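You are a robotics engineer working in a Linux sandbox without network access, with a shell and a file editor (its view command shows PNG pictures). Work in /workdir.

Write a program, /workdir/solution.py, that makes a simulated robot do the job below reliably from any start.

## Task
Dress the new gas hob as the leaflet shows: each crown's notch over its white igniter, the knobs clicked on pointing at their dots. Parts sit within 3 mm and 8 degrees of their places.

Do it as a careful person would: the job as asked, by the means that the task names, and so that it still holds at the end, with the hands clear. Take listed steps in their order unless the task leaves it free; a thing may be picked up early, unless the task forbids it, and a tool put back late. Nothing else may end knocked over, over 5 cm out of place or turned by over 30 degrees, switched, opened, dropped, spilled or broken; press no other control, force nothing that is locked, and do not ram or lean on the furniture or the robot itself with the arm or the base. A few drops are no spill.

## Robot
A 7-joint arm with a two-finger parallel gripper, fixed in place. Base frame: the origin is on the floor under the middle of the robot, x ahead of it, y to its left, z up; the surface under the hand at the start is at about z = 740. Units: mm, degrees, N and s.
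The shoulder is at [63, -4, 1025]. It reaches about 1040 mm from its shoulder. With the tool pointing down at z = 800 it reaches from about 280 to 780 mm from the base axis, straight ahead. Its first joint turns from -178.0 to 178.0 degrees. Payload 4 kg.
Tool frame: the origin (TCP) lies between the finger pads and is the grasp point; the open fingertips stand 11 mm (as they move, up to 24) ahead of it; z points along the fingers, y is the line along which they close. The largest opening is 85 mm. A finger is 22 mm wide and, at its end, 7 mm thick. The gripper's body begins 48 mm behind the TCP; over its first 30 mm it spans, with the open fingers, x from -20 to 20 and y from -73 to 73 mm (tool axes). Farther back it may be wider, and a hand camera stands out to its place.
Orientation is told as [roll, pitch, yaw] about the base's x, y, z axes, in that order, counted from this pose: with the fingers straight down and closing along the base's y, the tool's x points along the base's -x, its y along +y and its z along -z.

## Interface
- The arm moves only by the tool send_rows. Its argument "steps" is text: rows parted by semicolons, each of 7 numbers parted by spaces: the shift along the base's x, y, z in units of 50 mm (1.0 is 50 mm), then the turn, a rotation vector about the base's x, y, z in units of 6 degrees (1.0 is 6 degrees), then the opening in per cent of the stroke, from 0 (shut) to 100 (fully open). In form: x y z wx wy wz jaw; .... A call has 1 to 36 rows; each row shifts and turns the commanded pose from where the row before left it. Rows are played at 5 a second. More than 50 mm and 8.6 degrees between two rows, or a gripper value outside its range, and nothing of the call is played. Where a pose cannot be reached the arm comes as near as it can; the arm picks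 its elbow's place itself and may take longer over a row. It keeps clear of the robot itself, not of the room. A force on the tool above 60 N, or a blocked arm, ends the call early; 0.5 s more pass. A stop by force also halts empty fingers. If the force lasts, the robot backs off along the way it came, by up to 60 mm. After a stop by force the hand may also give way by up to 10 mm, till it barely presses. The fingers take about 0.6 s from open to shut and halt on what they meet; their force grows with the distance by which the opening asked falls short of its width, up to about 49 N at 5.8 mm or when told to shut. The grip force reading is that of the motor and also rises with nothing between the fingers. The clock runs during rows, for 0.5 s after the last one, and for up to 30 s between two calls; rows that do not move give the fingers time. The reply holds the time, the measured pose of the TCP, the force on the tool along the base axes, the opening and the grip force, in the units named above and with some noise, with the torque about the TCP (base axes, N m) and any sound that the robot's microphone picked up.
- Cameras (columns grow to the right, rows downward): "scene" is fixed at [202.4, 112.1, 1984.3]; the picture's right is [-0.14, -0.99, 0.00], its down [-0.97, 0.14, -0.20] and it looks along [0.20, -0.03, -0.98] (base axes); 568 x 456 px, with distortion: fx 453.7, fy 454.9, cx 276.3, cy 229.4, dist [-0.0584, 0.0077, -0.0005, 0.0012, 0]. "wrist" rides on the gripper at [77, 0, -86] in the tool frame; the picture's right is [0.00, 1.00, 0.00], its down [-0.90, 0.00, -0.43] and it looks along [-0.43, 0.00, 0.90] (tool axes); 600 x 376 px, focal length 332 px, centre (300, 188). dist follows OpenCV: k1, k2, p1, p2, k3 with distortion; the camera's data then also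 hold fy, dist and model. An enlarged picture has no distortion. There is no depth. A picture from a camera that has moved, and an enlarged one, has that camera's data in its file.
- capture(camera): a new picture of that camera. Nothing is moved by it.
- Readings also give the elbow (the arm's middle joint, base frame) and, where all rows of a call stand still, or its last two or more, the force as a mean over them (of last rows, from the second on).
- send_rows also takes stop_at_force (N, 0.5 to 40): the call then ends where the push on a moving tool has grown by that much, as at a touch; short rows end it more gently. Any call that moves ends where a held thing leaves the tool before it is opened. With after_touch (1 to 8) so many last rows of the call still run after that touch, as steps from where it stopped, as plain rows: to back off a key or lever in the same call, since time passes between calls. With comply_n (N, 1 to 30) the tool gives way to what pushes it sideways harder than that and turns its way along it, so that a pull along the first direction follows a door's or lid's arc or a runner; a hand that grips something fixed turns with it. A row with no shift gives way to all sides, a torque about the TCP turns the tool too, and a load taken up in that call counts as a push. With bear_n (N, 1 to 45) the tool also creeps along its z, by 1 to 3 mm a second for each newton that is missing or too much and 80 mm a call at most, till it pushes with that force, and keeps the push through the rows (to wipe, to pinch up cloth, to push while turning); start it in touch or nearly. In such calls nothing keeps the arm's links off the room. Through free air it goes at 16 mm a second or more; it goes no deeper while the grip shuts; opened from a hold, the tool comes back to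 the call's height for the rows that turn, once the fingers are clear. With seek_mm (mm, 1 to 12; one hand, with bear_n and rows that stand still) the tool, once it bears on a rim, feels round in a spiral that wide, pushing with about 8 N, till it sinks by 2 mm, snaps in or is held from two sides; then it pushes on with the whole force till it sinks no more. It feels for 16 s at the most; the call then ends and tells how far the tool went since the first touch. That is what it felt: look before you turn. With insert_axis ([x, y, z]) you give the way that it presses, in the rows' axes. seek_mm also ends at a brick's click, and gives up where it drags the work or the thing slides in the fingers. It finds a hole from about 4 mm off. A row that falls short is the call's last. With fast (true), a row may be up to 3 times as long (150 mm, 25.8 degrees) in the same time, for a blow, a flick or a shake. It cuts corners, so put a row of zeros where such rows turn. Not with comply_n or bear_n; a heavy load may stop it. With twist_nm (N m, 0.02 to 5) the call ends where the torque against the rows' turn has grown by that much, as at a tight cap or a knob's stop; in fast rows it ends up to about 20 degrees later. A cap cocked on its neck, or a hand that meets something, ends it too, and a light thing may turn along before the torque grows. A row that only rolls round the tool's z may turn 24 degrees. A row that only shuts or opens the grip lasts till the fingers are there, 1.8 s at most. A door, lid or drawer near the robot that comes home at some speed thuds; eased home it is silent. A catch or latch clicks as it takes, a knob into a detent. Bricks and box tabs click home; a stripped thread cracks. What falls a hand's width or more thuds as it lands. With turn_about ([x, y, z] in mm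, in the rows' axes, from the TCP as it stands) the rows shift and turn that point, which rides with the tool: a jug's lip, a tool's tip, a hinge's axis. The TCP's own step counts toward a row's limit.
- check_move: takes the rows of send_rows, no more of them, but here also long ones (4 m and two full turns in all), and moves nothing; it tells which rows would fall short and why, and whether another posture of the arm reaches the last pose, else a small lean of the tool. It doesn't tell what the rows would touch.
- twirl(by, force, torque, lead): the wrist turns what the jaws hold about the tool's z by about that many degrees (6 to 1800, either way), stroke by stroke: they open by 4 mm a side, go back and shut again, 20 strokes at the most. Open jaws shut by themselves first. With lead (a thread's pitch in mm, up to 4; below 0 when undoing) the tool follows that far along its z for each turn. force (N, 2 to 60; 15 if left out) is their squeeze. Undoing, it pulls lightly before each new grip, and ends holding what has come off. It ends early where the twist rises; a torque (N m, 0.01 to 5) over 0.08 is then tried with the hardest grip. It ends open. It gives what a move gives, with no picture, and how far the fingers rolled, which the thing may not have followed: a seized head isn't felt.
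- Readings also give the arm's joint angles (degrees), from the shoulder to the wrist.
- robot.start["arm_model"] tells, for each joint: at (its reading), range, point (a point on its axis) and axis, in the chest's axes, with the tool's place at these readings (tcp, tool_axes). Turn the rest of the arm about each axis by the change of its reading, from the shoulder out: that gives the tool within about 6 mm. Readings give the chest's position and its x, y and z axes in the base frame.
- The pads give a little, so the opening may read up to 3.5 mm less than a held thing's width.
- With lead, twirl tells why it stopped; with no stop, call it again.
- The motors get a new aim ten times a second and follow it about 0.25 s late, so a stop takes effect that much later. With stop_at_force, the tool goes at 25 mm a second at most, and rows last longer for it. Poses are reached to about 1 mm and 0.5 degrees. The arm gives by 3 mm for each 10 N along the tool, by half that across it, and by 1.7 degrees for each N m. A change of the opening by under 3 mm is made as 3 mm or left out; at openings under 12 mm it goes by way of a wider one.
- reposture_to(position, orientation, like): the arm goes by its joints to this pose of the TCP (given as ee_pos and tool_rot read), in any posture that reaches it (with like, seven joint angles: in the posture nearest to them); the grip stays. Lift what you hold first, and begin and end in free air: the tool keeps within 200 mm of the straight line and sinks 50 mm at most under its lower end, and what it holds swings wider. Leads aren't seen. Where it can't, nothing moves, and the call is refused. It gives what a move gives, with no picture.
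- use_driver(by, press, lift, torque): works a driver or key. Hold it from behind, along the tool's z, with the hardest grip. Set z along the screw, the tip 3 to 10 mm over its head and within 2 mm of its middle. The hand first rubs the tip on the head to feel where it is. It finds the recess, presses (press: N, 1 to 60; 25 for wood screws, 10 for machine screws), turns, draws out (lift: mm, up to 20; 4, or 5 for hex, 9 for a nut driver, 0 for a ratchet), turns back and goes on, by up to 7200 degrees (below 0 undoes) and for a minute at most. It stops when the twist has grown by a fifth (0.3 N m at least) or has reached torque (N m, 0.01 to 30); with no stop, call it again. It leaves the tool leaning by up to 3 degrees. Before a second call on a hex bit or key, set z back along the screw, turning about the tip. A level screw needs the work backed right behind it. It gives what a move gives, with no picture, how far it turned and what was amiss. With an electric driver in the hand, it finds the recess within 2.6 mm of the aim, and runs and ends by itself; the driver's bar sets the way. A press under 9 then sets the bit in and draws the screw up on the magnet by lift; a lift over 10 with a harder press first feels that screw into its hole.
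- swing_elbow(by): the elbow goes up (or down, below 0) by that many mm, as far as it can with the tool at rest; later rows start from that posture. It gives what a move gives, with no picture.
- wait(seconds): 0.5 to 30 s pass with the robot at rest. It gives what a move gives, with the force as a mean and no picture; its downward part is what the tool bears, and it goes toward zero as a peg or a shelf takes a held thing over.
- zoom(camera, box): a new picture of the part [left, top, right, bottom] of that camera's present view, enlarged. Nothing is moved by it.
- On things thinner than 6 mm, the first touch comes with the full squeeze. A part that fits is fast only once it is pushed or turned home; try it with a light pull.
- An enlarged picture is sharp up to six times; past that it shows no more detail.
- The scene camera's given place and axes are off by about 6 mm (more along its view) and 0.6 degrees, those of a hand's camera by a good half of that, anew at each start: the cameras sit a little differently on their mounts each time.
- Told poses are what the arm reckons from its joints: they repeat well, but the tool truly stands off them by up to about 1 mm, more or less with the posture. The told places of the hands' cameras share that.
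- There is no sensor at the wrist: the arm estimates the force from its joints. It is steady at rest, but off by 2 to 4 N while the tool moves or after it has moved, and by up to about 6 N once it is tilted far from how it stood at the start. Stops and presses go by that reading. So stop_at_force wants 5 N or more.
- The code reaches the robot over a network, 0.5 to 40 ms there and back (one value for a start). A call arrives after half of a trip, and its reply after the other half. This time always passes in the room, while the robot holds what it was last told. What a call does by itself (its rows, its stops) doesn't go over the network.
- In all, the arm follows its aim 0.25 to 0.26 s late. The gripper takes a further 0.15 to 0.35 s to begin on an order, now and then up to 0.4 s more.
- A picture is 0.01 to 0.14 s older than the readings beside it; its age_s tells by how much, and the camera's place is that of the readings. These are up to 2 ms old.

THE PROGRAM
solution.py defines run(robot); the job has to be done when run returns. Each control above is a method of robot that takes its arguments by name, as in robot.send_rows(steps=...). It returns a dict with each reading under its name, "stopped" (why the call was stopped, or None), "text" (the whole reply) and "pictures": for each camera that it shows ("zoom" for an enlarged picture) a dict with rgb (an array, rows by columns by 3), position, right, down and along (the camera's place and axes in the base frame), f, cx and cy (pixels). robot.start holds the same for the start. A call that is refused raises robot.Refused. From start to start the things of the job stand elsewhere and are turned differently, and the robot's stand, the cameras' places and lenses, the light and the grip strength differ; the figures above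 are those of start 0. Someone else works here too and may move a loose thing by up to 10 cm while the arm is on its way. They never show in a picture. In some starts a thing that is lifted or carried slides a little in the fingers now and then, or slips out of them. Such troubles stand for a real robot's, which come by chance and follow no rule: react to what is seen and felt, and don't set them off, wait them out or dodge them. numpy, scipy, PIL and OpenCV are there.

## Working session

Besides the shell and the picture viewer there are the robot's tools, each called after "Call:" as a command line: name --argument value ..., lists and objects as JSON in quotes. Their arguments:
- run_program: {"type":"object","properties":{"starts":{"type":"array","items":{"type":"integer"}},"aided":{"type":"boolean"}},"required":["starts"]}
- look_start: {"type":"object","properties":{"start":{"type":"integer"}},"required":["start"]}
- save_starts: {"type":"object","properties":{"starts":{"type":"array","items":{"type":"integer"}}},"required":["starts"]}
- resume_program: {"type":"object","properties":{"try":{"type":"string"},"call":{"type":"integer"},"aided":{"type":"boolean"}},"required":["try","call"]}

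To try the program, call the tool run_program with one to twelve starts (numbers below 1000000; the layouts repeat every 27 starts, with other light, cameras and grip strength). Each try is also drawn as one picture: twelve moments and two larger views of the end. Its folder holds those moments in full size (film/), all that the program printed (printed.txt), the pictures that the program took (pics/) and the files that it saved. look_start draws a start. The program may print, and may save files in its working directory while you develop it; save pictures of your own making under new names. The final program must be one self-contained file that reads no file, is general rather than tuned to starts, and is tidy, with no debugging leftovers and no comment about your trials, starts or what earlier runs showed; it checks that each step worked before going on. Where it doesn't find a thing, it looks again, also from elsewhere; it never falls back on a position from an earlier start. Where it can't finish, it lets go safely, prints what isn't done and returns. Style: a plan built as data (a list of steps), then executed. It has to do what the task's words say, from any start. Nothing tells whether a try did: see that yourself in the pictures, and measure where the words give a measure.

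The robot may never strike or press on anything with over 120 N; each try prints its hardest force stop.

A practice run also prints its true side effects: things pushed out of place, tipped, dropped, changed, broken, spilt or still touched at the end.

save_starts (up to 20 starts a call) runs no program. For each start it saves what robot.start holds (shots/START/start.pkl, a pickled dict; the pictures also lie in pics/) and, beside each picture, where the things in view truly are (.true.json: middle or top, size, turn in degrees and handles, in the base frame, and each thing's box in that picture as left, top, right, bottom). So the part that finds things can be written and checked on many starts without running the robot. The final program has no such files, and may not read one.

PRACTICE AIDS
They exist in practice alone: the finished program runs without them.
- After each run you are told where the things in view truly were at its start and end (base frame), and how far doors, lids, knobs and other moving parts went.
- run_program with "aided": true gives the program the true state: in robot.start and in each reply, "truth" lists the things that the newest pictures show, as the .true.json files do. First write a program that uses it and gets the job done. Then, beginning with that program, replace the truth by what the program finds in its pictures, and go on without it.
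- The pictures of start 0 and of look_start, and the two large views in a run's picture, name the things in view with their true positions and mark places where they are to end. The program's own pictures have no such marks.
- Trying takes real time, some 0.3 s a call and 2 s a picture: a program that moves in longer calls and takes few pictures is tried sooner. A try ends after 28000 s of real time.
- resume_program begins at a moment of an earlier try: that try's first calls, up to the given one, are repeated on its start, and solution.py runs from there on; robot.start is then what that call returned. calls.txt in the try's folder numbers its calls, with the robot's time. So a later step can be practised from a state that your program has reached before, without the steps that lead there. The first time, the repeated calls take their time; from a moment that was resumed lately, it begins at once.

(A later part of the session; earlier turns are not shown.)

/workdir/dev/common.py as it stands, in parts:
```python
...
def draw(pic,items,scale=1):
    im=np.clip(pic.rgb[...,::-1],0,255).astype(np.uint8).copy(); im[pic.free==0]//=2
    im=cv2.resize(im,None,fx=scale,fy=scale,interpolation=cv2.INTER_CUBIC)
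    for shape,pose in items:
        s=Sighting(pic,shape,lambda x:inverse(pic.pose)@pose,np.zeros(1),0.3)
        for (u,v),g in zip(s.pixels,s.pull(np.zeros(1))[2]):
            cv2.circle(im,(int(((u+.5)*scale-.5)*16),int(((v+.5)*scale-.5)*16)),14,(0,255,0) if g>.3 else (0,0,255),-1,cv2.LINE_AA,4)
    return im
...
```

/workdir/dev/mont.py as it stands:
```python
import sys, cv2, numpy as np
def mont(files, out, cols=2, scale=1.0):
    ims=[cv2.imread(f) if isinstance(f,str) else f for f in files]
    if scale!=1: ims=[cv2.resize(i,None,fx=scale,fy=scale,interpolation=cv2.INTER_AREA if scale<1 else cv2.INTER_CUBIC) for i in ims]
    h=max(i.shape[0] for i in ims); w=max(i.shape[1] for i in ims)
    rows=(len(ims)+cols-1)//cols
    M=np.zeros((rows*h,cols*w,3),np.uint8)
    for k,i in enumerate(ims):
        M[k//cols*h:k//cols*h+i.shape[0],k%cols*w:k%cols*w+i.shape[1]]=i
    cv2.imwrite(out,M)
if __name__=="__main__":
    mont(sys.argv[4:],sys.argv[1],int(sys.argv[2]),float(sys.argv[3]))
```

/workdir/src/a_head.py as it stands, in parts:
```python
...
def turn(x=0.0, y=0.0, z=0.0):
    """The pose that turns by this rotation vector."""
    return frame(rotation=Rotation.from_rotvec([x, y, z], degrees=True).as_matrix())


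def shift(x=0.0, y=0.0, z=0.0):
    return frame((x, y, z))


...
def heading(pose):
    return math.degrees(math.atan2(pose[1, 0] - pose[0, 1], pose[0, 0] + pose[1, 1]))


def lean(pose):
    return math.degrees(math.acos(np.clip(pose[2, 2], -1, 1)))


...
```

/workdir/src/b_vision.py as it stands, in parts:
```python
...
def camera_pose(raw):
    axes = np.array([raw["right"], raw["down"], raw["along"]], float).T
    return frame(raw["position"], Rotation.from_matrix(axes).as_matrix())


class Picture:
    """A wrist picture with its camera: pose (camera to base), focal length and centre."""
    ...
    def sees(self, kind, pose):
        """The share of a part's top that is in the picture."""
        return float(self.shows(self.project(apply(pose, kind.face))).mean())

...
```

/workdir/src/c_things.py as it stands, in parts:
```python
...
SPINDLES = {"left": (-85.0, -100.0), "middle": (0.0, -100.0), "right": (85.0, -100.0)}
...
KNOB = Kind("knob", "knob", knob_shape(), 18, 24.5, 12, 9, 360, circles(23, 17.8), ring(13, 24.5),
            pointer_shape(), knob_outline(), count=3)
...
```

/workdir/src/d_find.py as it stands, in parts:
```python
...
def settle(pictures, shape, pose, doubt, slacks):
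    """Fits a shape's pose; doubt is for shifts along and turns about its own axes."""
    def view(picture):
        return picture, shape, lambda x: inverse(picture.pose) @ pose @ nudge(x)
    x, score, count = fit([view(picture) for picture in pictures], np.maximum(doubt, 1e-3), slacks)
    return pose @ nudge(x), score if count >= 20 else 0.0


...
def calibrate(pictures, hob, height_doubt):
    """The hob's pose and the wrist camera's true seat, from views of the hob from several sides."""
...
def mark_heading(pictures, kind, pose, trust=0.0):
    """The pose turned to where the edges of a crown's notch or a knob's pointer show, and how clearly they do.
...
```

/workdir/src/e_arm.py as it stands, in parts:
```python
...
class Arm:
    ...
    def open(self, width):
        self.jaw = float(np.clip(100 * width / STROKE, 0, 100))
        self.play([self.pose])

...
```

Call:
run_program --starts '[56,58]'

```text
start 56: the program ran to its end; ended at 519 s after 415 calls; force stops 0; side effects: none; picture: runs/030_start56/film.png
truly, at the start (base frame, mm): large burner crown middle [420.0, -434.0, 749.0], turned 179.0 degrees; small burner crown middle [502.0, -451.0, 749.0], turned -169.0 degrees; medium burner crown middle [419.0, -350.0, 749.0], turned 99.0 degrees; large burner cap middle [379.0, -584.0, 747.0], turned 18.0 degrees; small burner cap middle [580.0, -571.0, 747.0], turned -51.0 degrees; medium burner cap middle [660.0, -563.0, 747.0], turned -85.0 degrees; brass knob bezel middle [664.0, 63.0, 744.0], turned 155.0 degrees; brass knob bezel middle [667.0, -164.0, 744.0], turned -74.0 degrees; brass knob bezel middle [634.0, -41.0, 744.0], turned 80.0 degrees; pan support middle [416.0, 517.0, 763.0], turned 1.0 degrees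; pan support middle [703.0, 435.0, 763.0], turned -36.0 degrees; pan support middle [700.0, 200.0, 763.0], turned 6.0 degrees; hob knob middle [578.0, -347.0, 752.0], turned -136.0 degrees; hob knob middle [518.0, -367.0, 752.0], turned -2.0 degrees; hob knob middle [657.0, -415.0, 752.0], turned -49.0 degrees
truly, at the end (base frame, mm): large burner crown middle [487.0, 158.0, 794.0], turned -90.0 degrees; medium burner crown middle [487.0, -198.0, 794.0], turned -90.0 degrees; large burner cap middle [486.0, 158.0, 805.0], turned 108.0 degrees; small burner cap middle [487.0, -20.0, 805.0], turned -22.0 degrees; medium burner cap middle [487.0, -199.0, 805.0], turned -40.0 degrees; brass knob bezel middle [341.0, -105.0, 788.0], turned 79.0 degrees; brass knob bezel middle [340.0, -20.0, 788.0], turned -14.0 degrees; brass knob bezel middle [341.0, 65.0, 788.0], turned 95.0 degrees; pan support middle [487.0, -20.0, 807.0], turned -90.0 degrees; pan support middle [486.0, -198.0, 807.0], turned -90.0 degrees; pan support middle [487.0, 158.0, 807.0], turned 0.0 degrees; hob knob middle [340.0, 65.0, 805.0], turned -90.0 degrees; hob knob middle [340.0, -20.0, 805.0], turned -91.0 degrees; hob knob middle [340.0, -105.0, 805.0], turned -91.0 degrees; gas hob middle [441.0, -20.0, 772.0], turned -90.0 degrees
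The hob is dressed.

start 58: the program ran to its end; ended at 608 s after 433 calls; force stops 0; side effects: none; picture: runs/030_start58/film.png
truly, at the start (base frame, mm): large burner crown middle [117.0, -505.0, 749.0], turned 129.0 degrees; small burner crown middle [149.0, -596.0, 749.0], turned 95.0 degrees; medium burner crown middle [-4.0, -427.0, 749.0], turned 109.0 degrees; large burner cap middle [16.0, -542.0, 747.0], turned 139.0 degrees; small burner cap middle [-70.0, -494.0, 747.0], turned -15.0 degrees; medium burner cap middle [52.0, -674.0, 747.0], turned 47.0 degrees; brass knob bezel middle [493.0, -510.0, 744.0], turned -140.0 degrees; brass knob bezel middle [523.0, -411.0, 744.0], turned -34.0 degrees; brass knob bezel middle [427.0, -467.0, 744.0], turned -34.0 degrees; pan support middle [630.0, 104.0, 763.0], turned 36.0 degrees; pan support middle [865.0, -64.0, 763.0], turned -30.0 degrees; pan support middle [756.0, -368.0, 763.0], turned 151.0 degrees; hob knob middle [353.0, -570.0, 752.0], turned -174.0 degrees; hob knob middle [313.0, -623.0, 752.0], turned 66.0 degrees; hob knob middle [192.0, -692.0, 752.0], turned 34.0 degrees
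truly, at the end (base frame, mm): large burner crown middle [527.0, -161.0, 794.0], turned -135.0 degrees; small burner crown middle [401.0, -287.0, 794.0], turned -135.0 degrees; medium burner crown middle [274.0, -413.0, 794.0], turned -136.0 degrees; large burner cap middle [527.0, -162.0, 805.0], turned -146.0 degrees; small burner cap middle [400.0, -288.0, 805.0], turned 31.0 degrees; medium burner cap middle [274.0, -413.0, 805.0], turned 62.0 degrees; brass knob bezel middle [237.0, -244.0, 788.0], turned -95.0 degrees; brass knob bezel middle [357.0, -124.0, 788.0], turned -20.0 degrees; brass knob bezel middle [297.0, -184.0, 788.0], turned -19.0 degrees; pan support middle [527.0, -162.0, 807.0], turned -45.0 degrees; pan support middle [275.0, -414.0, 807.0], turned -45.0 degrees; pan support middle [401.0, -288.0, 807.0], turned 135.0 degrees; hob knob middle [357.0, -124.0, 805.0], turned -135.0 degrees; hob knob middle [297.0, -184.0, 805.0], turned -135.0 degrees; hob knob middle [237.0, -244.0, 805.0], turned -135.0 degrees; gas hob middle [368.0, -255.0, 772.0], turned -135.0 degrees
the small crown wasn't between the fingers; trying again
The hob is dressed.
```

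View /workdir/runs/030_start58/film.png

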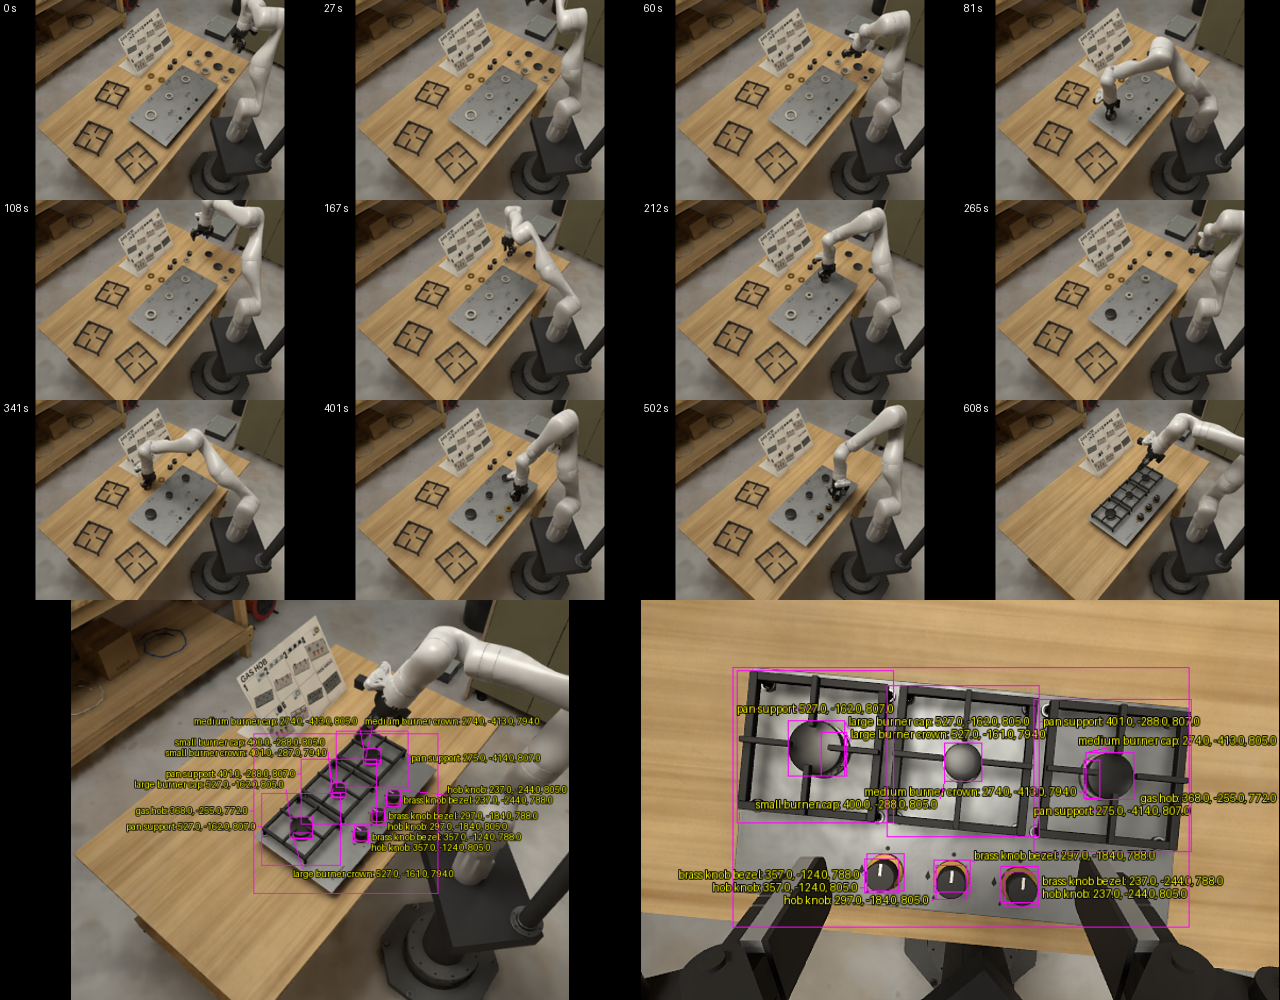

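Call:
run_program --starts '[14,15,16,17,18,19]'

```text
start 14: the program ran to its end; ended at 834 s after 510 calls; force stops 0; side effects: none; picture: runs/031_start14/film.png
truly, at the start (base frame, mm): large burner crown middle [447.0, -316.0, 749.0], turned 164.0 degrees; small burner crown middle [534.0, -283.0, 749.0], turned -125.0 degrees; medium burner crown middle [318.0, -306.0, 749.0], turned -37.0 degrees; large burner cap middle [357.0, -489.0, 747.0], turned -104.0 degrees; small burner cap middle [327.0, -389.0, 747.0], turned -5.0 degrees; medium burner cap middle [521.0, -430.0, 747.0], turned 162.0 degrees; brass knob bezel middle [631.0, 34.0, 744.0], turned 73.0 degrees; brass knob bezel middle [632.0, 104.0, 744.0], turned -7.0 degrees; brass knob bezel middle [651.0, -61.0, 744.0], turned -98.0 degrees; pan support middle [364.0, 489.0, 763.0], turned -97.0 degrees; pan support middle [683.0, 556.0, 763.0], turned 56.0 degrees; pan support middle [834.0, 244.0, 763.0], turned -63.0 degrees; hob knob middle [689.0, -156.0, 752.0], turned 146.0 degrees; hob knob middle [656.0, -264.0, 752.0], turned 70.0 degrees; hob knob middle [683.0, -391.0, 752.0], turned 176.0 degrees; gas hob middle [441.0, 80.0, 772.0], turned -90.0 degrees
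truly, at the end (base frame, mm): large burner crown middle [487.0, 258.0, 794.0], turned -90.0 degrees; medium burner crown middle [486.0, -99.0, 794.0], turned -90.0 degrees; large burner cap middle [487.0, 258.0, 805.0], turned -14.0 degrees; small burner cap middle [486.0, 80.0, 805.0], turned 55.0 degrees; medium burner cap middle [486.0, -98.0, 805.0], turned 159.0 degrees; brass knob bezel middle [340.0, -5.0, 788.0], turned 73.0 degrees; brass knob bezel middle [340.0, 80.0, 788.0], turned -81.0 degrees; brass knob bezel middle [340.0, 165.0, 788.0], turned -68.0 degrees; pan support middle [487.0, 259.0, 807.0], turned 180.0 degrees; pan support middle [486.0, -98.0, 807.0], turned -90.0 degrees; pan support middle [487.0, 80.0, 807.0], turned -90.0 degrees; hob knob middle [340.0, 165.0, 805.0], turned -90.0 degrees; hob knob middle [340.0, -5.0, 805.0], turned -89.0 degrees; hob knob middle [340.0, 80.0, 805.0], turned -89.0 degrees; gas hob middle [441.0, 80.0, 772.0], turned -90.0 degrees
the medium crown wasn't between the fingers; trying again
the medium crown lies where it can't be lifted; trying again
the medium cap slipped out of the fingers; trying again
The hob is dressed.

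start 15: the program ran to its end; ended at 611 s after 432 calls; force stops 0; side effects: none; picture: runs/031_start15/film.png
truly, at the start (base frame, mm): large burner crown middle [428.0, -199.0, 749.0], turned 30.0 degrees; small burner crown middle [550.0, -218.0, 749.0], turned -6.0 degrees; medium burner crown middle [328.0, -179.0, 749.0], turned 161.0 degrees; large burner cap middle [629.0, -328.0, 747.0], turned 1.0 degrees; medium burner cap middle [467.0, -321.0, 747.0], turned 36.0 degrees; brass knob bezel middle [681.0, 239.0, 744.0], turned -78.0 degrees; brass knob bezel middle [675.0, 130.0, 744.0], turned -154.0 degrees; brass knob bezel middle [668.0, -3.0, 744.0], turned 159.0 degrees; pan support middle [335.0, 592.0, 763.0], turned -2.0 degrees; pan support middle [621.0, 611.0, 763.0], turned -72.0 degrees; pan support middle [838.0, 358.0, 763.0], turned 7.0 degrees; hob knob middle [563.0, -142.0, 752.0], turned -154.0 degrees; hob knob middle [645.0, -123.0, 752.0], turned -83.0 degrees; hob knob middle [642.0, -192.0, 752.0], turned -167.0 degrees
truly, at the end (base frame, mm): large burner crown middle [486.0, 358.0, 794.0], turned -90.0 degrees; medium burner crown middle [487.0, 2.0, 794.0], turned -90.0 degrees; large burner cap middle [487.0, 358.0, 805.0], turned 61.0 degrees; small burner cap middle [486.0, 180.0, 805.0], turned 59.0 degrees; medium burner cap middle [487.0, 2.0, 805.0], turned 66.0 degrees; brass knob bezel middle [340.0, 95.0, 788.0], turned -65.0 degrees; brass knob bezel middle [341.0, 180.0, 788.0], turned -170.0 degrees; brass knob bezel middle [341.0, 265.0, 788.0], turned -156.0 degrees; pan support middle [486.0, 358.0, 807.0], turned -90.0 degrees; pan support middle [487.0, 180.0, 807.0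], turned -90.0 degrees; pan support middle [486.0, 3.0, 807.0], turned 90.0 degrees; hob knob middle [340.0, 95.0, 805.0], turned -89.0 degrees; hob knob middle [340.0, 180.0, 805.0], turned -92.0 degrees; hob knob middle [340.0, 265.0, 805.0], turned -90.0 degrees; gas hob middle [441.0, 180.0, 772.0], turned -90.0 degrees
the bezel wasn't between the fingers; trying again
The hob is dressed.

start 16: the program ran to its end; ended at 541 s after 433 calls; force stops 0; side effects: none; picture: runs/031_start16/film.png
truly, at the start (base frame, mm): large burner crown middle [453.0, -452.0, 749.0], turned 101.0 degrees; small burner crown middle [555.0, -422.0, 749.0], turned -93.0 degrees; medium burner crown middle [294.0, -484.0, 749.0], turned -106.0 degrees; large burner cap middle [578.0, -618.0, 747.0], turned 121.0 degrees; small burner cap middle [386.0, -634.0, 747.0], turned 138.0 degrees; medium burner cap middle [476.0, -581.0, 747.0], turned 39.0 degrees; brass knob bezel middle [660.0, -4.0, 744.0], turned -106.0 degrees; brass knob bezel middle [671.0, -87.0, 744.0], turned -145.0 degrees; brass knob bezel middle [633.0, -333.0, 744.0], turned 165.0 degrees; pan support middle [377.0, 374.0, 763.0], turned -117.0 degrees; pan support middle [612.0, 387.0, 763.0], turned 169.0 degrees; pan support middle [734.0, 156.0, 763.0], turned 25.0 degrees; hob knob middle [701.0, -271.0, 752.0], turned -179.0 degrees; hob knob middle [710.0, -399.0, 752.0], turned -106.0 degrees; hob knob middle [605.0, -510.0, 752.0], turned -101.0 degrees; gas hob middle [440.0, -70.0, 772.0], turned -90.0 degrees
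truly, at the end (base frame, mm): large burner crown middle [487.0, 108.0, 794.0], turned -90.0 degrees; medium burner crown middle [486.0, -248.0, 794.0], turned -90.0 degrees; large burner cap middle [486.0, 108.0, 805.0], turned 150.0 degrees; small burner cap middle [487.0, -70.0, 805.0], turned -162.0 degrees; medium burner cap middle [486.0, -248.0, 805.0], turned 69.0 degrees; brass knob bezel middle [340.0, -70.0, 788.0], turned -121.0 degrees; brass knob bezel middle [340.0, -156.0, 788.0], turned -147.0 degrees; brass knob bezel middle [341.0, 15.0, 788.0], turned -167.0 degrees; pan support middle [486.0, -70.0, 807.0], turned -180.0 degrees; pan support middle [487.0, -248.0, 807.0], turned 90.0 degrees; pan support middle [487.0, 108.0, 807.0], turned 0.0 degrees; hob knob middle [340.0, 15.0, 805.0], turned -89.0 degrees; hob knob middle [340.0, -155.0, 805.0], turned -92.0 degrees; hob knob middle [340.0, -70.0, 805.0], turned -91.0 degrees; gas hob middle [441.0, -70.0, 772.0], turned -90.0 degrees
The hob is dressed.

start 17: the program ran to its end; ended at 524 s after 409 calls; force stops 0; side effects: none; picture: runs/031_start17/film.png
truly, at the start (base frame, mm): large burner crown middle [448.0, -345.0, 749.0], turned -66.0 degrees; small burner crown middle [545.0, -329.0, 749.0], turned -46.0 degrees; medium burner crown middle [346.0, -326.0, 749.0], turned 96.0 degrees; large burner cap middle [507.0, -492.0, 747.0], turned -8.0 degrees; small burner cap middle [338.0, -443.0, 747.0], turned 70.0 degrees; medium burner cap middle [750.0, -509.0, 747.0], turned 85.0 degrees; brass knob bezel middle [682.0, -62.0, 744.0], turned 4.0 degrees; brass knob bezel middle [706.0, -185.0, 744.0], turned -96.0 degrees; brass knob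 bezel middle [633.0, -228.0, 744.0], turned -60.0 degrees; pan support middle [351.0, 482.0, 763.0], turned -93.0 degrees; pan support middle [651.0, 531.0, 763.0], turned 157.0 degrees; pan support middle [729.0, 249.0, 763.0], turned -19.0 degrees; hob knob middle [679.0, -305.0, 752.0], turned 15.0 degrees; hob knob middle [641.0, -391.0, 752.0], turned -167.0 degrees; hob knob middle [702.0, -369.0, 752.0], turned -3.0 degrees; gas hob middle [441.0, 30.0, 772.0], turned -90.0 degrees
truly, at the end (base frame, mm): large burner crown middle [487.0, 208.0, 794.0], turned -90.0 degrees; medium burner crown middle [487.0, -148.0, 794.0], turned -90.0 degrees; large burner cap middle [487.0, 208.0, 805.0], turned 82.0 degrees; small burner cap middle [486.0, 30.0, 805.0], turned 131.0 degrees; medium burner cap middle [487.0, -148.0, 805.0], turned 145.0 degrees; brass knob bezel middle [341.0, 30.0, 788.0], turned 49.0 degrees; brass knob bezel middle [340.0, -55.0, 788.0], turned -49.0 degrees; brass knob bezel middle [341.0, 115.0, 788.0], turned -14.0 degrees; pan support middle [487.0, 208.0, 807.0], turned 180.0 degrees; pan support middle [487.0, 29.0, 807.0], turned 90.0 degrees; pan support middle [486.0, -148.0, 807.0], turned 0.0 degrees; hob knob middle [340.0, 30.0, 805.0], turned -91.0 degrees; hob knob middle [340.0, 115.0, 805.0], turned -89.0 degrees; hob knob middle [340.0, -55.0, 805.0], turned -91.0 degrees; gas hob middle [441.0, 30.0, 772.0], turned -90.0 degrees
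The hob is dressed.

start 18: the program ran to its end; ended at 787 s after 510 calls; force stops 0; side effects: none; picture: runs/031_start18/film.png
truly, at the start (base frame, mm): large burner crown middle [437.0, -354.0, 749.0], turned -145.0 degrees; small burner crown middle [544.0, -390.0, 749.0], turned 37.0 degrees; medium burner crown middle [269.0, -353.0, 749.0], turned 160.0 degrees; large burner cap middle [604.0, -529.0, 747.0], turned 24.0 degrees; small burner cap middle [252.0, -460.0, 747.0], turned -90.0 degrees; medium burner cap middle [365.0, -511.0, 747.0], turned 115.0 degrees; brass knob bezel middle [648.0, 34.0, 744.0], turned 3.0 degrees; brass knob bezel middle [643.0, -112.0, 744.0], turned -117.0 degrees; brass knob bezel middle [657.0, -285.0, 744.0], turned 81.0 degrees; pan support middle [362.0, 426.0, 763.0], turned -99.0 degrees; pan support middle [593.0, 486.0, 763.0], turned 2.0 degrees; pan support middle [773.0, 226.0, 763.0], turned -158.0 degrees; hob knob middle [639.0, -182.0, 752.0], turned -34.0 degrees; hob knob middle [625.0, -364.0, 752.0], turned 20.0 degrees; hob knob middle [745.0, -440.0, 752.0], turned 164.0 degrees; gas hob middle [441.0, 30.0, 772.0], turned -90.0 degrees
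truly, at the end (base frame, mm): large burner crown middle [487.0, 208.0, 794.0], turned -90.0 degrees; medium burner crown middle [486.0, -148.0, 794.0], turned -90.0 degrees; large burner cap middle [486.0, 208.0, 805.0], turned 84.0 degrees; small burner cap middle [486.0, 30.0, 805.0], turned -175.0 degrees; medium burner cap middle [486.0, -149.0, 805.0], turned 146.0 degrees; brass knob bezel middle [340.0, 115.0, 788.0], turned 19.0 degrees; brass knob bezel middle [341.0, -55.0, 788.0], turned -147.0 degrees; brass knob bezel middle [341.0, 30.0, 788.0], turned 126.0 degrees; pan support middle [487.0, 208.0, 807.0], turned 180.0 degrees; pan support middle [487.0, -148.0, 807.0], turned 0.0 degrees; pan support middle [487.0, 30.0, 807.0], turned -180.0 degrees; hob knob middle [340.0, 115.0, 805.0], turned -95.0 degrees; hob knob middle [340.0, 30.0, 805.0], turned -90.0 degrees; hob knob middle [340.0, -55.0, 805.0], turned -90.0 degrees; gas hob middle [441.0, 30.0, 772.0], turned -90.0 degrees
the medium crown wasn't between the fingers; trying again
the small cap slipped out of the fingers; trying again
The hob is dressed.

start 19: the program ran to its end; ended at 553 s after 422 calls; force stops 0; side effects: none; picture: runs/031_start19/film.png
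truly, at the start (base frame, mm): large burner crown middle [507.0, -309.0, 749.0], turned 105.0 degrees; small burner crown middle [593.0, -318.0, 749.0], turned 155.0 degrees; medium burner crown middle [390.0, -268.0, 749.0], turned -73.0 degrees; large burner cap middle [606.0, -426.0, 747.0], turned 100.0 degrees; small burner cap middle [336.0, -508.0, 747.0], turned 165.0 degrees; medium burner cap middle [431.0, -443.0, 747.0], turned -175.0 degrees; brass knob bezel middle [690.0, 90.0, 744.0], turned 18.0 degrees; brass knob bezel middle [657.0, 4.0, 744.0], turned 83.0 degrees; brass knob bezel middle [633.0, -82.0, 744.0], turned -177.0 degrees; pan support middle [376.0, 573.0, 763.0], turned 177.0 degrees; pan support middle [646.0, 531.0, 763.0], turned 11.0 degrees; pan support middle [740.0, 247.0, 763.0], turned 81.0 degrees; hob knob middle [651.0, -185.0, 752.0], turned -96.0 degrees; hob knob middle [692.0, -284.0, 752.0], turned 10.0 degrees; hob knob middle [703.0, -344.0, 752.0], turned 94.0 degrees; gas hob middle [441.0, 80.0, 772.0], turned -90.0 degrees
truly, at the end (base frame, mm): large burner crown middle [486.0, 258.0, 794.0], turned -90.0 degrees; medium burner crown middle [487.0, -99.0, 794.0], turned -90.0 degrees; large burner cap middle [487.0, 258.0, 805.0], turned 161.0 degrees; small burner cap middle [487.0, 81.0, 805.0], turned -135.0 degrees; medium burner cap middle [486.0, -98.0, 805.0], turned -115.0 degrees; brass knob bezel middle [341.0, -5.0, 788.0], turned 3.0 degrees; brass knob bezel middle [340.0, 165.0, 788.0], turned 114.0 degrees; brass knob bezel middle [341.0, 80.0, 788.0], turned -154.0 degrees; pan support middle [487.0, 258.0, 807.0], turned 90.0 degrees; pan support middle [487.0, -98.0, 807.0], turned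 0.0 degrees; pan support middle [486.0, 80.0, 807.0], turned 90.0 degrees; hob knob middle [340.0, 165.0, 805.0], turned -89.0 degrees; hob knob middle [340.0, 80.0, 805.0], turned -91.0 degrees; hob knob middle [340.0, -5.0, 805.0], turned -89.0 degrees; gas hob middle [441.0, 80.0, 772.0], turned -90.0 degrees
The hob is dressed.
```

```bash
cd /workdir; ls runs/031_start14 runs/031_start14/pics | head -30; ls runs/031_start14/pics | wc -l; sed -n 60,110p runs/031_start14/calls.txt | tr '\n' ';'; echo; grep -h -c "wasn't between" runs/02*/printed.txt | tr '\n' ' '; echo; grep -l "wasn't between" runs/0*/printed.txt
```

```text
runs/031_start14:
calls.txt
film
film.png
pics
printed.txt
solution.py

runs/031_start14/pics:
000_scene.json
000_scene.png
000_wrist.json
000_wrist.png
005_wrist.json
005_wrist.png
009_wrist.json
009_wrist.png
011_wrist.json
011_wrist.png
015_wrist.json
015_wrist.png
018_wrist.json
018_wrist.png
020_wrist.json
020_wrist.png
024_wrist.json
024_wrist.png
034_wrist.json
034_wrist.png
037_wrist.json
482
60 104.4 s capture;61 104.5 s zoom;62 106.8 s send_rows;63 106.8 s capture;64 106.9 s zoom;65 108.1 s send_rows;66 110.0 s send_rows;67 110.0 s capture;68 110.1 s zoom;69 114.2 s send_rows;70 114.2 s capture;71 118.8 s send_rows;72 118.9 s capture;73 118.9 s zoom;74 120.5 s send_rows;75 122.4 s send_rows;76 124.0 s send_rows;77 125.5 s send_rows;78 127.2 s send_rows;79 132.8 s send_rows;80 135.4 s reposture_to;81 135.4 s capture;82 138.8 s send_rows;83 138.8 s capture;84 142.2 s send_rows;85 144.9 s reposture_to;86 145.0 s capture;87 180.1 s send_rows;88 182.5 s reposture_to;89 182.5 s capture;90 182.6 s zoom;91 185.9 s send_rows;92 186.0 s capture;93 186.0 s zoom;94 189.4 s send_rows;95 192.6 s reposture_to;96 192.6 s capture;97 192.7 s zoom;98 199.3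 s send_rows;99 203.2 s send_rows;100 205.1 s send_rows;101 208.0 s send_rows;102 209.2 s send_rows;103 210.9 s send_rows;104 213.3 s send_rows;105 217.0 s reposture_to;106 217.0 s capture;107 220.4 s send_rows;108 220.4 s capture;109 223.8 s send_rows;110 226.6 s reposture_to;
0 0 1 0 1 0 1 0 0 0 0 0 1 1 0 0 0 0 0 0 0 0 0 0 0 0 0 
runs/016_start7/printed.txt
runs/019_start6/printed.txt
runs/020_start12/printed.txt
runs/020_start6/printed.txt
runs/020_start9/printed.txt
runs/025_start31/printed.txt
runs/025_start37/printed.txt
runs/030_start58/printed.txt
runs/031_start14/printed.txt
runs/031_start15/printed.txt
runs/031_start18/printed.txt
```

```bash
cd /workdir; cat > dev/seq.py <<'E'
import sys,glob,cv2
from mont import mont
d=f'/workdir/runs/{sys.argv[1]}/pics/'; ims=[]
for n in sys.argv[4:]:
    im=cv2.imread(glob.glob(d+f'{int(n):03d}_*.png')[-1]); cv2.putText(im,n,(5,28),0,1,(0,0,255),2); ims.append(im)
mont(ims,'/workdir/dev/a.png',int(sys.argv[2]),float(sys.argv[3]))
E
cd dev; python seq.py 031_start14 3 0.8 70 72 73 81 83 86 92 106 108; cd ..; for r in 020_start12 020_start6 020_start9; do grep -B9 -A12 "wasn't between" runs/$r/trace.txt | grep '#' | cut -c1-110; awk "/wasn't between/{f=1} f&&/# (traced|choose)/{print; exit}" runs/$r/trace.txt | cut -c1-110; echo; done
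```

```text
   # pick sight [654.28, 50.95, 740.21] 0.0 0.83
   # gripped 0.0 [[0.18, 0.15, -0.69], [0.0, -0.0, -0.1]]
   # TROUBLE the bezel wasn't between the fingers
   # suspect bezel [710.72, 112.15, 744.24] 0.31 0.84
   # traced bezel [710.3, 111.8, 743.99] 0.04 1.83 0.92

   # pick sight [444.07, -539.47, 739.82] 0.0 0.88
   # gripped 0.0 [[0.27, 1.33, -0.74], [-0.0, -0.0, -0.3]]
   # TROUBLE the large cap wasn't between the fingers
   # suspect large cap [401.01, -512.79, 749.66] 3.87 0.92
   # traced large cap [400.56, -512.82, 748.94] -0.04 4.35 0.91

   #    mark 1.1
   # pick sight [698.83, -176.67, 740.21] 152.28 0.81
   # gripped 0.0 [[0.13, -0.57, 0.1], [0.02, -0.32, -0.12]]
   # TROUBLE the knob wasn't between the fingers
   # suspect knob [688.47, -108.88, 753.38] 1.85 1.02
   # traced knob [688.87, -108.77, 753.51] 152.45 0.77 1.12
Traceback (most recent call last):
  File "/workdir/dev/seq.py", line 5, in <module>
    im=cv2.imread(glob.glob(d+f'{int(n):03d}_*.png')[-1]); cv2.putText(im,n,(5,28),0,1,(0,0,255),2); ims.append(im)
                  ~~~~~~~~~~~~~~~~~~~~~~~~~~~~~~~~~~^^^^
IndexError: list index out of range
```

View /workdir/dev/a.png

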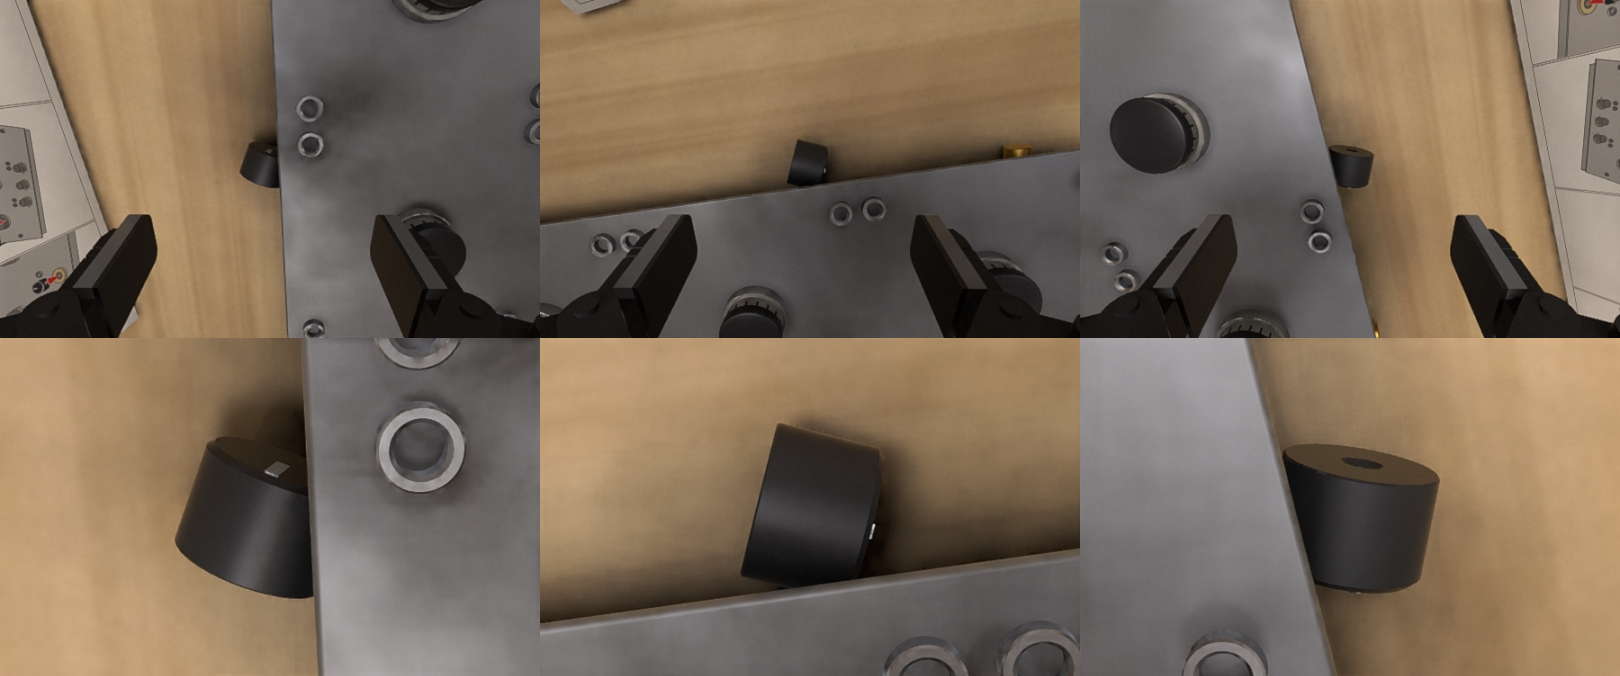

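```bash
cd /workdir; ls runs/031_start14/pics/*.png | sed 's/.*\///' | sed -n 18,48p | tr '\n' ' '; echo; cd dev; python - <<'E'
import glob,cv2
from mont import mont
fs=[f for f in sorted(glob.glob('/workdir/runs/031_start14/pics/*wrist.png')) if 68<=int(f.split('/')[-1][:3])<=135][:12]
ims=[]
for f in fs:
    im=cv2.imread(f); cv2.putText(im,f.split('/')[-1][:3],(5,28),0,1,(0,0,255),2); ims.append(im)
mont(ims,'/workdir/dev/a.png',4,0.7)
E
```

```text
053_zoom.png 057_wrist.png 058_zoom.png 061_wrist.png 063_wrist.png 064_zoom.png 072_wrist.png 073_zoom.png 075_wrist.png 076_zoom.png 078_wrist.png 079_zoom.png 083_wrist.png 084_zoom.png 086_wrist.png 089_wrist.png 090_zoom.png 100_wrist.png 102_wrist.png 106_wrist.png 110_wrist.png 111_zoom.png 113_wrist.png 114_zoom.png 118_wrist.png 119_zoom.png 130_wrist.png 132_wrist.png 135_wrist.png 139_wrist.png 140_zoom.png 
```

View /workdir/dev/a.png

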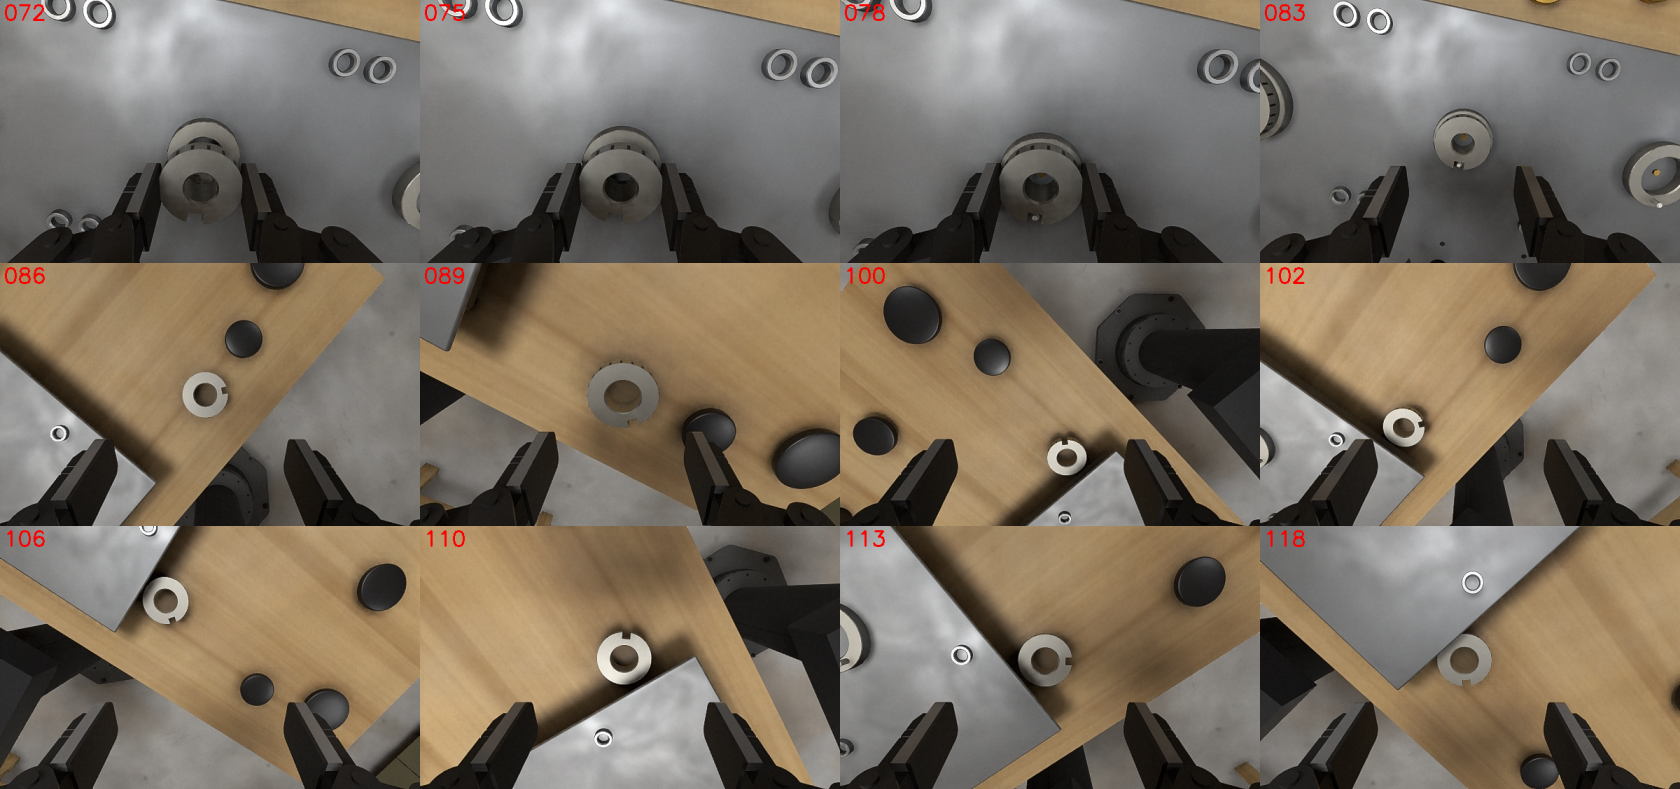

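```bash
cd /workdir; grep -B32 'PLACED knob 0.07 0.15 0.59 2.66' runs/029_start40/trace.txt | grep -v 'capture\|zoom\|mark\|hob_in' | cut -c1-165; echo; grep -h 'PLACED knob' runs/02[05679]*/trace.txt | awk '{print $7}' | sort -n | tail -8 | tr '\n' ' '; grep -h 'PLACED knob' runs/02[05679]*/trace.txt | wc -l; cd dev; python - <<'E'
import glob,cv2
from mont import mont
fs=sorted(glob.glob('/workdir/runs/031_start18/pics/*zoom.png'))
print(len(fs))
ims=[]
for f in fs[-44:-20]:
    im=cv2.imread(f); im=cv2.resize(im,(600,376)); cv2.putText(im,f.split('/')[-1][:3],(5,40),0,1.5,(0,0,255),3); ims.append(im)
mont(ims,'/workdir/dev/a.png',6,0.45)
E
```

```text
   #    miss 0.59 16.65 0.12 0.14
882 1830.3 send 8 {'stop_at_force': 12} [340.5, -105.3, 826.0] [0.0, -0.1, 150.1] F [1.5, 0.8, 1.6] w 35.7 q [-15, 22, 7, 131, -6, 27, -3] stopped in row 8: the forc
   #    hold [[-0.09, 0.01, -0.01], [0.07, 0.16, 0.14]] 0.82
   # lowered 0.41 1.4 0.12 0.3 [1.5, 0.8, 1.6] 
885 1831.1 send 1  [340.5, -105.3, 825.9] [0.0, 0.0, 150.1] F [0.7, 1.1, 6.0] w 35.7 q [-15, 22, 7, 131, -6, 27, -3]  
886 1831.8 send 1  [340.5, -105.4, 825.8] [0.0, 0.0, 150.1] F [-0.8, 1.6, 14.4] w 35.7 q [-15, 22, 7, 131, -6, 27, -3]  
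887 1832.5 send 1  [340.5, -105.4, 825.8] [0.0, 0.0, 150.1] F [-1.7, 2.0, 19.5] w 35.7 q [-15, 22, 7, 131, -6, 27, -3]  
888 1833.3 send 1  [340.6, -105.5, 825.6] [0.0, 0.1, 150.0] F [-3.1, 2.5, 26.9] w 35.7 q [-15, 22, 7, 131, -6, 27, -3]  
889 1834.0 send 1  [340.8, -105.5, 823.7] [0.0, 0.1, 150.0] F [-3.6, 2.5, 28.1] w 35.7 q [-15, 22, 7, 131, -6, 27, -3]  
890 1834.7 send 1  [341.2, -105.8, 822.2] [-0.1, 0.3, 150.0] F [-4.2, 1.4, 30.9] w 35.3 q [-15, 22, 7, 132, -6, 26, -2]  
891 1835.4 send 1  [341.2, -105.8, 822.4] [0.0, 0.1, 150.0] F [0.0, 0.1, 6.2] w 35.3 q [-15, 22, 7, 132, -6, 26, -3]  
892 1836.9 send 1  [341.2, -105.8, 822.5] [0.0, 0.1, 150.0] F [0.3, 0.0, 0.8] w 49.1 q [-15, 22, 7, 132, -6, 26, -3]  {'mean force': [0.21, 0.08, 0.87]}
893 1838.8 send 7  [340.4, -105.7, 885.4] [-0.1, -0.1, 150.0] F [0.9, 1.2, 1.2] w 49.1 q [-13, 13, 9, 127, -3, 41, -5]  
894 1840.2 send 1  [340.3, -105.7, 885.3] [-0.1, -0.2, 150.0] F [0.9, 1.2, 1.2] w 0.0 q [-13, 13, 9, 127, -3, 41, -5]  {'mean force': [0.9, 1.18, 1.18]}
895 1841.7 send 5  [340.2, -105.2, 852.9] [-0.1, -0.2, 150.0] F [1.1, 0.5, 0.7] w 0.0 q [-14, 18, 8, 129, -5, 33, -4]  
896 1843.9 send 9 {'stop_at_force': 8} [339.7, -106.0, 842.7] [0.0, 0.3, 150.0] F [0.6, 0.2, 1.9] w 0.0 q [-14, 19, 8, 130, -5, 31, -3] stopped in row 8: the force o
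897 1844.6 send 1  [339.7, -106.0, 842.6] [-0.1, 0.3, 150.0] F [-0.6, 0.7, 8.9] w 0.0 q [-14, 19, 8, 130, -5, 31, -3]  
898 1845.3 send 1  [339.7, -106.0, 842.5] [-0.1, 0.3, 150.0] F [-1.4, 1.0, 14.0] w 0.0 q [-14, 19, 8, 130, -5, 31, -3]  
899 1846.0 send 1  [339.8, -106.0, 842.5] [-0.1, 0.3, 150.0] F [-2.4, 1.4, 19.4] w 0.0 q [-14, 19, 8, 130, -5, 30, -3]  
900 1846.7 send 1  [339.8, -106.1, 842.4] [-0.1, 0.3, 150.0] F [-3.9, 1.9, 27.3] w 0.0 q [-14, 19, 8, 130, -5, 30, -3]  
901 1847.4 send 1  [339.8, -106.1, 842.3] [-0.1, 0.3, 150.0] F [-4.9, 2.3, 32.6] w 0.0 q [-14, 19, 8, 130, -5, 30, -3]  
902 1848.1 send 1  [339.6, -105.9, 841.3] [0.0, 0.2, 150.0] F [-7.0, 1.3, 38.8] w 0.0 q [-14, 19, 8, 130, -5, 30, -3]  {'heard': 'snap'}
903 1848.9 send 1  [339.6, -105.9, 841.5] [0.0, 0.2, 150.0] F [-0.3, 1.2, 6.9] w 0.0 q [-14, 19, 8, 131, -5, 30, -3]  
904 1850.8 send 7  [340.4, -106.0, 904.9] [0.0, 0.2, 150.0] F [-0.2, 1.0, 0.3] w 84.8 q [-13, 11, 10, 125, -2, 44, -6]  
   # PLACED knob 0.07 0.15 0.59 2.66 0.74 snap

0.87 0.91 0.94 0.99 1.11 1.17 1.32 2.66 56
103
```

View /workdir/dev/a.png

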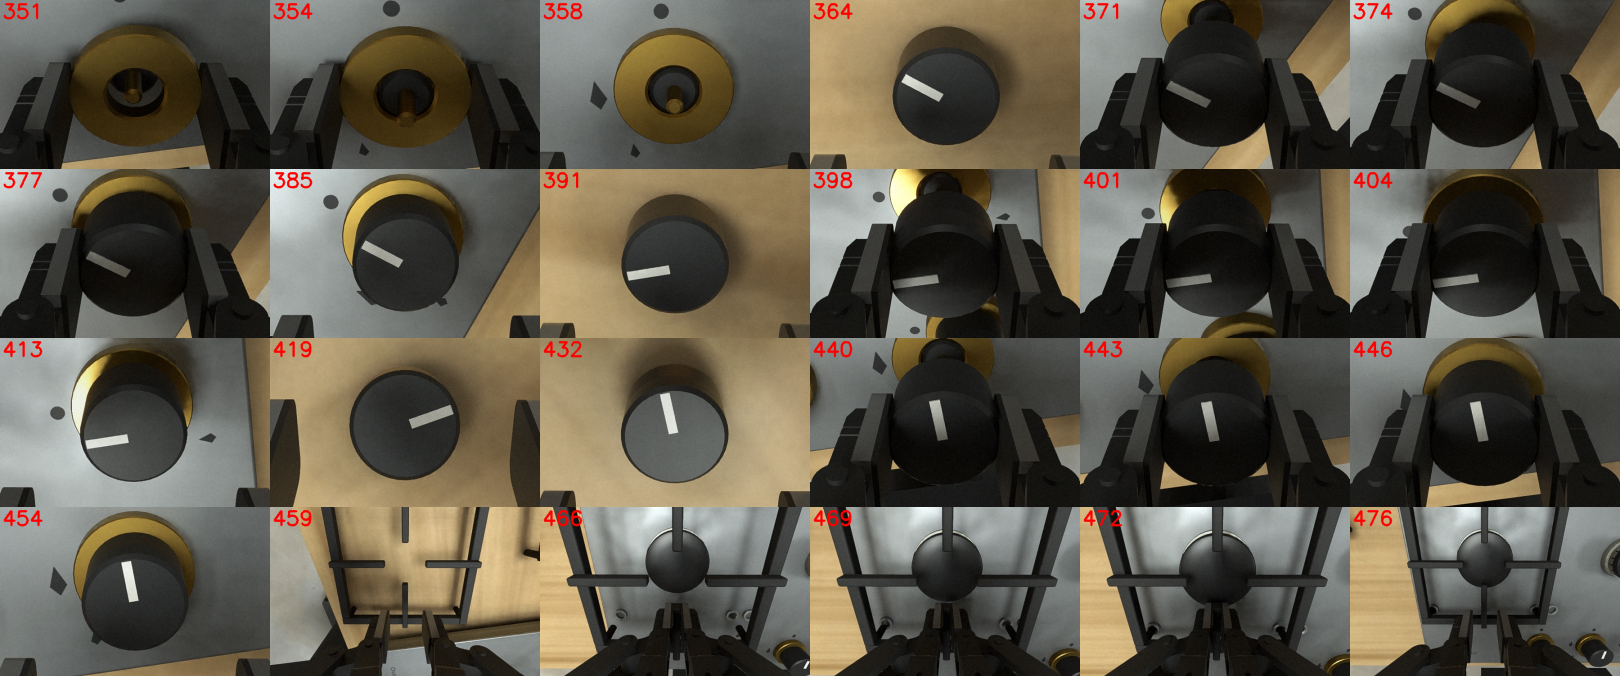

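```bash
cd /workdir/dev; cat ../runs/031_start18/pics/385_zoom.json | head -c 700; echo; cat > m26.py <<'E'
from common import *
d='../runs/031_start18/pics/'
def pic(f,m=np.eye(4)):
    raw=json.load(open(f[:-3]+'json')); raw['rgb']=cv2.imread(f)[...,::-1]
    cam=camera_pose(raw); p=Picture(raw,shift(5000,0,0),85,m,np.eye(4)); p.free[:]=1; p.tag=f.split('/')[-1][:-4]; return p
W=[pic(f) for f in sorted(glob.glob(d+'*wrist.png'))[1:8]]
for p in W: p.free[230:]=0
hob,m,s=calibrate(W,shift(440.5,30,784)@turn(z=-90),0.3); print(hob[:3,3],heading(hob),m[:3,3],s)
ims=[]
for f in sorted(glob.glob(d+'*zoom.png')):
    n=int(f.split('/')[-1][:3])
    if n<375: continue
    p=pic(f,m)
    for name,at in SPINDLES.items():
        pose=hob@shift(*at,9)
        if p.sees(KNOB,pose)>0.95:
            q,s=settle([p],KNOB.shape,pose,(2,2,2,2,2,0),(3,1.5,.8,.4))
            if s<.6: continue
            q,e=mark_heading([p],KNOB,q,0.1); q,s2=settle([p],KNOB.mark,q,(0,0,0,0,0,2),(.5,.25))
            r,s3=settle([p],KNOB.mark,q,(1,1,0,0,0,4),(.5,.25,.15))
            print(p.tag,name,'heading',round(heading(q),1),'free',round(heading(r),1),'lean',round(lean(q),1),round(s,2),round(s2,2),round(s3,2))
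            if name=='left': ims.append(draw(p,[(KNOB.shape,q)]))
mont(ims,'a.png',2,1.0)
E
python m26.py
```

```text
{"position": [374.3, 51.2, 977.4], "right": [-0.9086, -0.4162, 0.0346], "down": [-0.3688, 0.8384, 0.4013], "along": [-0.196, 0.3518, -0.9153], "f": 1188.6, "cx": 301.8, "cy": 222.0, "age_s": 0.04}
[440.22  30.61 783.87] -89.89391473889356 [-2.38  3.86 -3.06] 0.6388266239920989
385_zoom left heading -93.1 free -94.8 lean 0.7 0.75 0.86 0.89
413_zoom middle heading -89.7 free -90.2 lean 0.2 0.92 0.94 0.9
454_zoom right heading -89.7 free -89.5 lean 0.2 0.83 0.95 0.9
476_zoom middle heading -91.4 free -90.9 lean 0.3 0.67 0.43 0.45
538_zoom right heading -89.6 free -89.5 lean 0.3 0.96 0.96 0.93
541_zoom middle heading -90.2 free -90.3 lean 0.2 0.95 0.96 0.92
544_zoom left heading -94.3 free -95.1 lean 0.4 0.81 0.94 0.91
```

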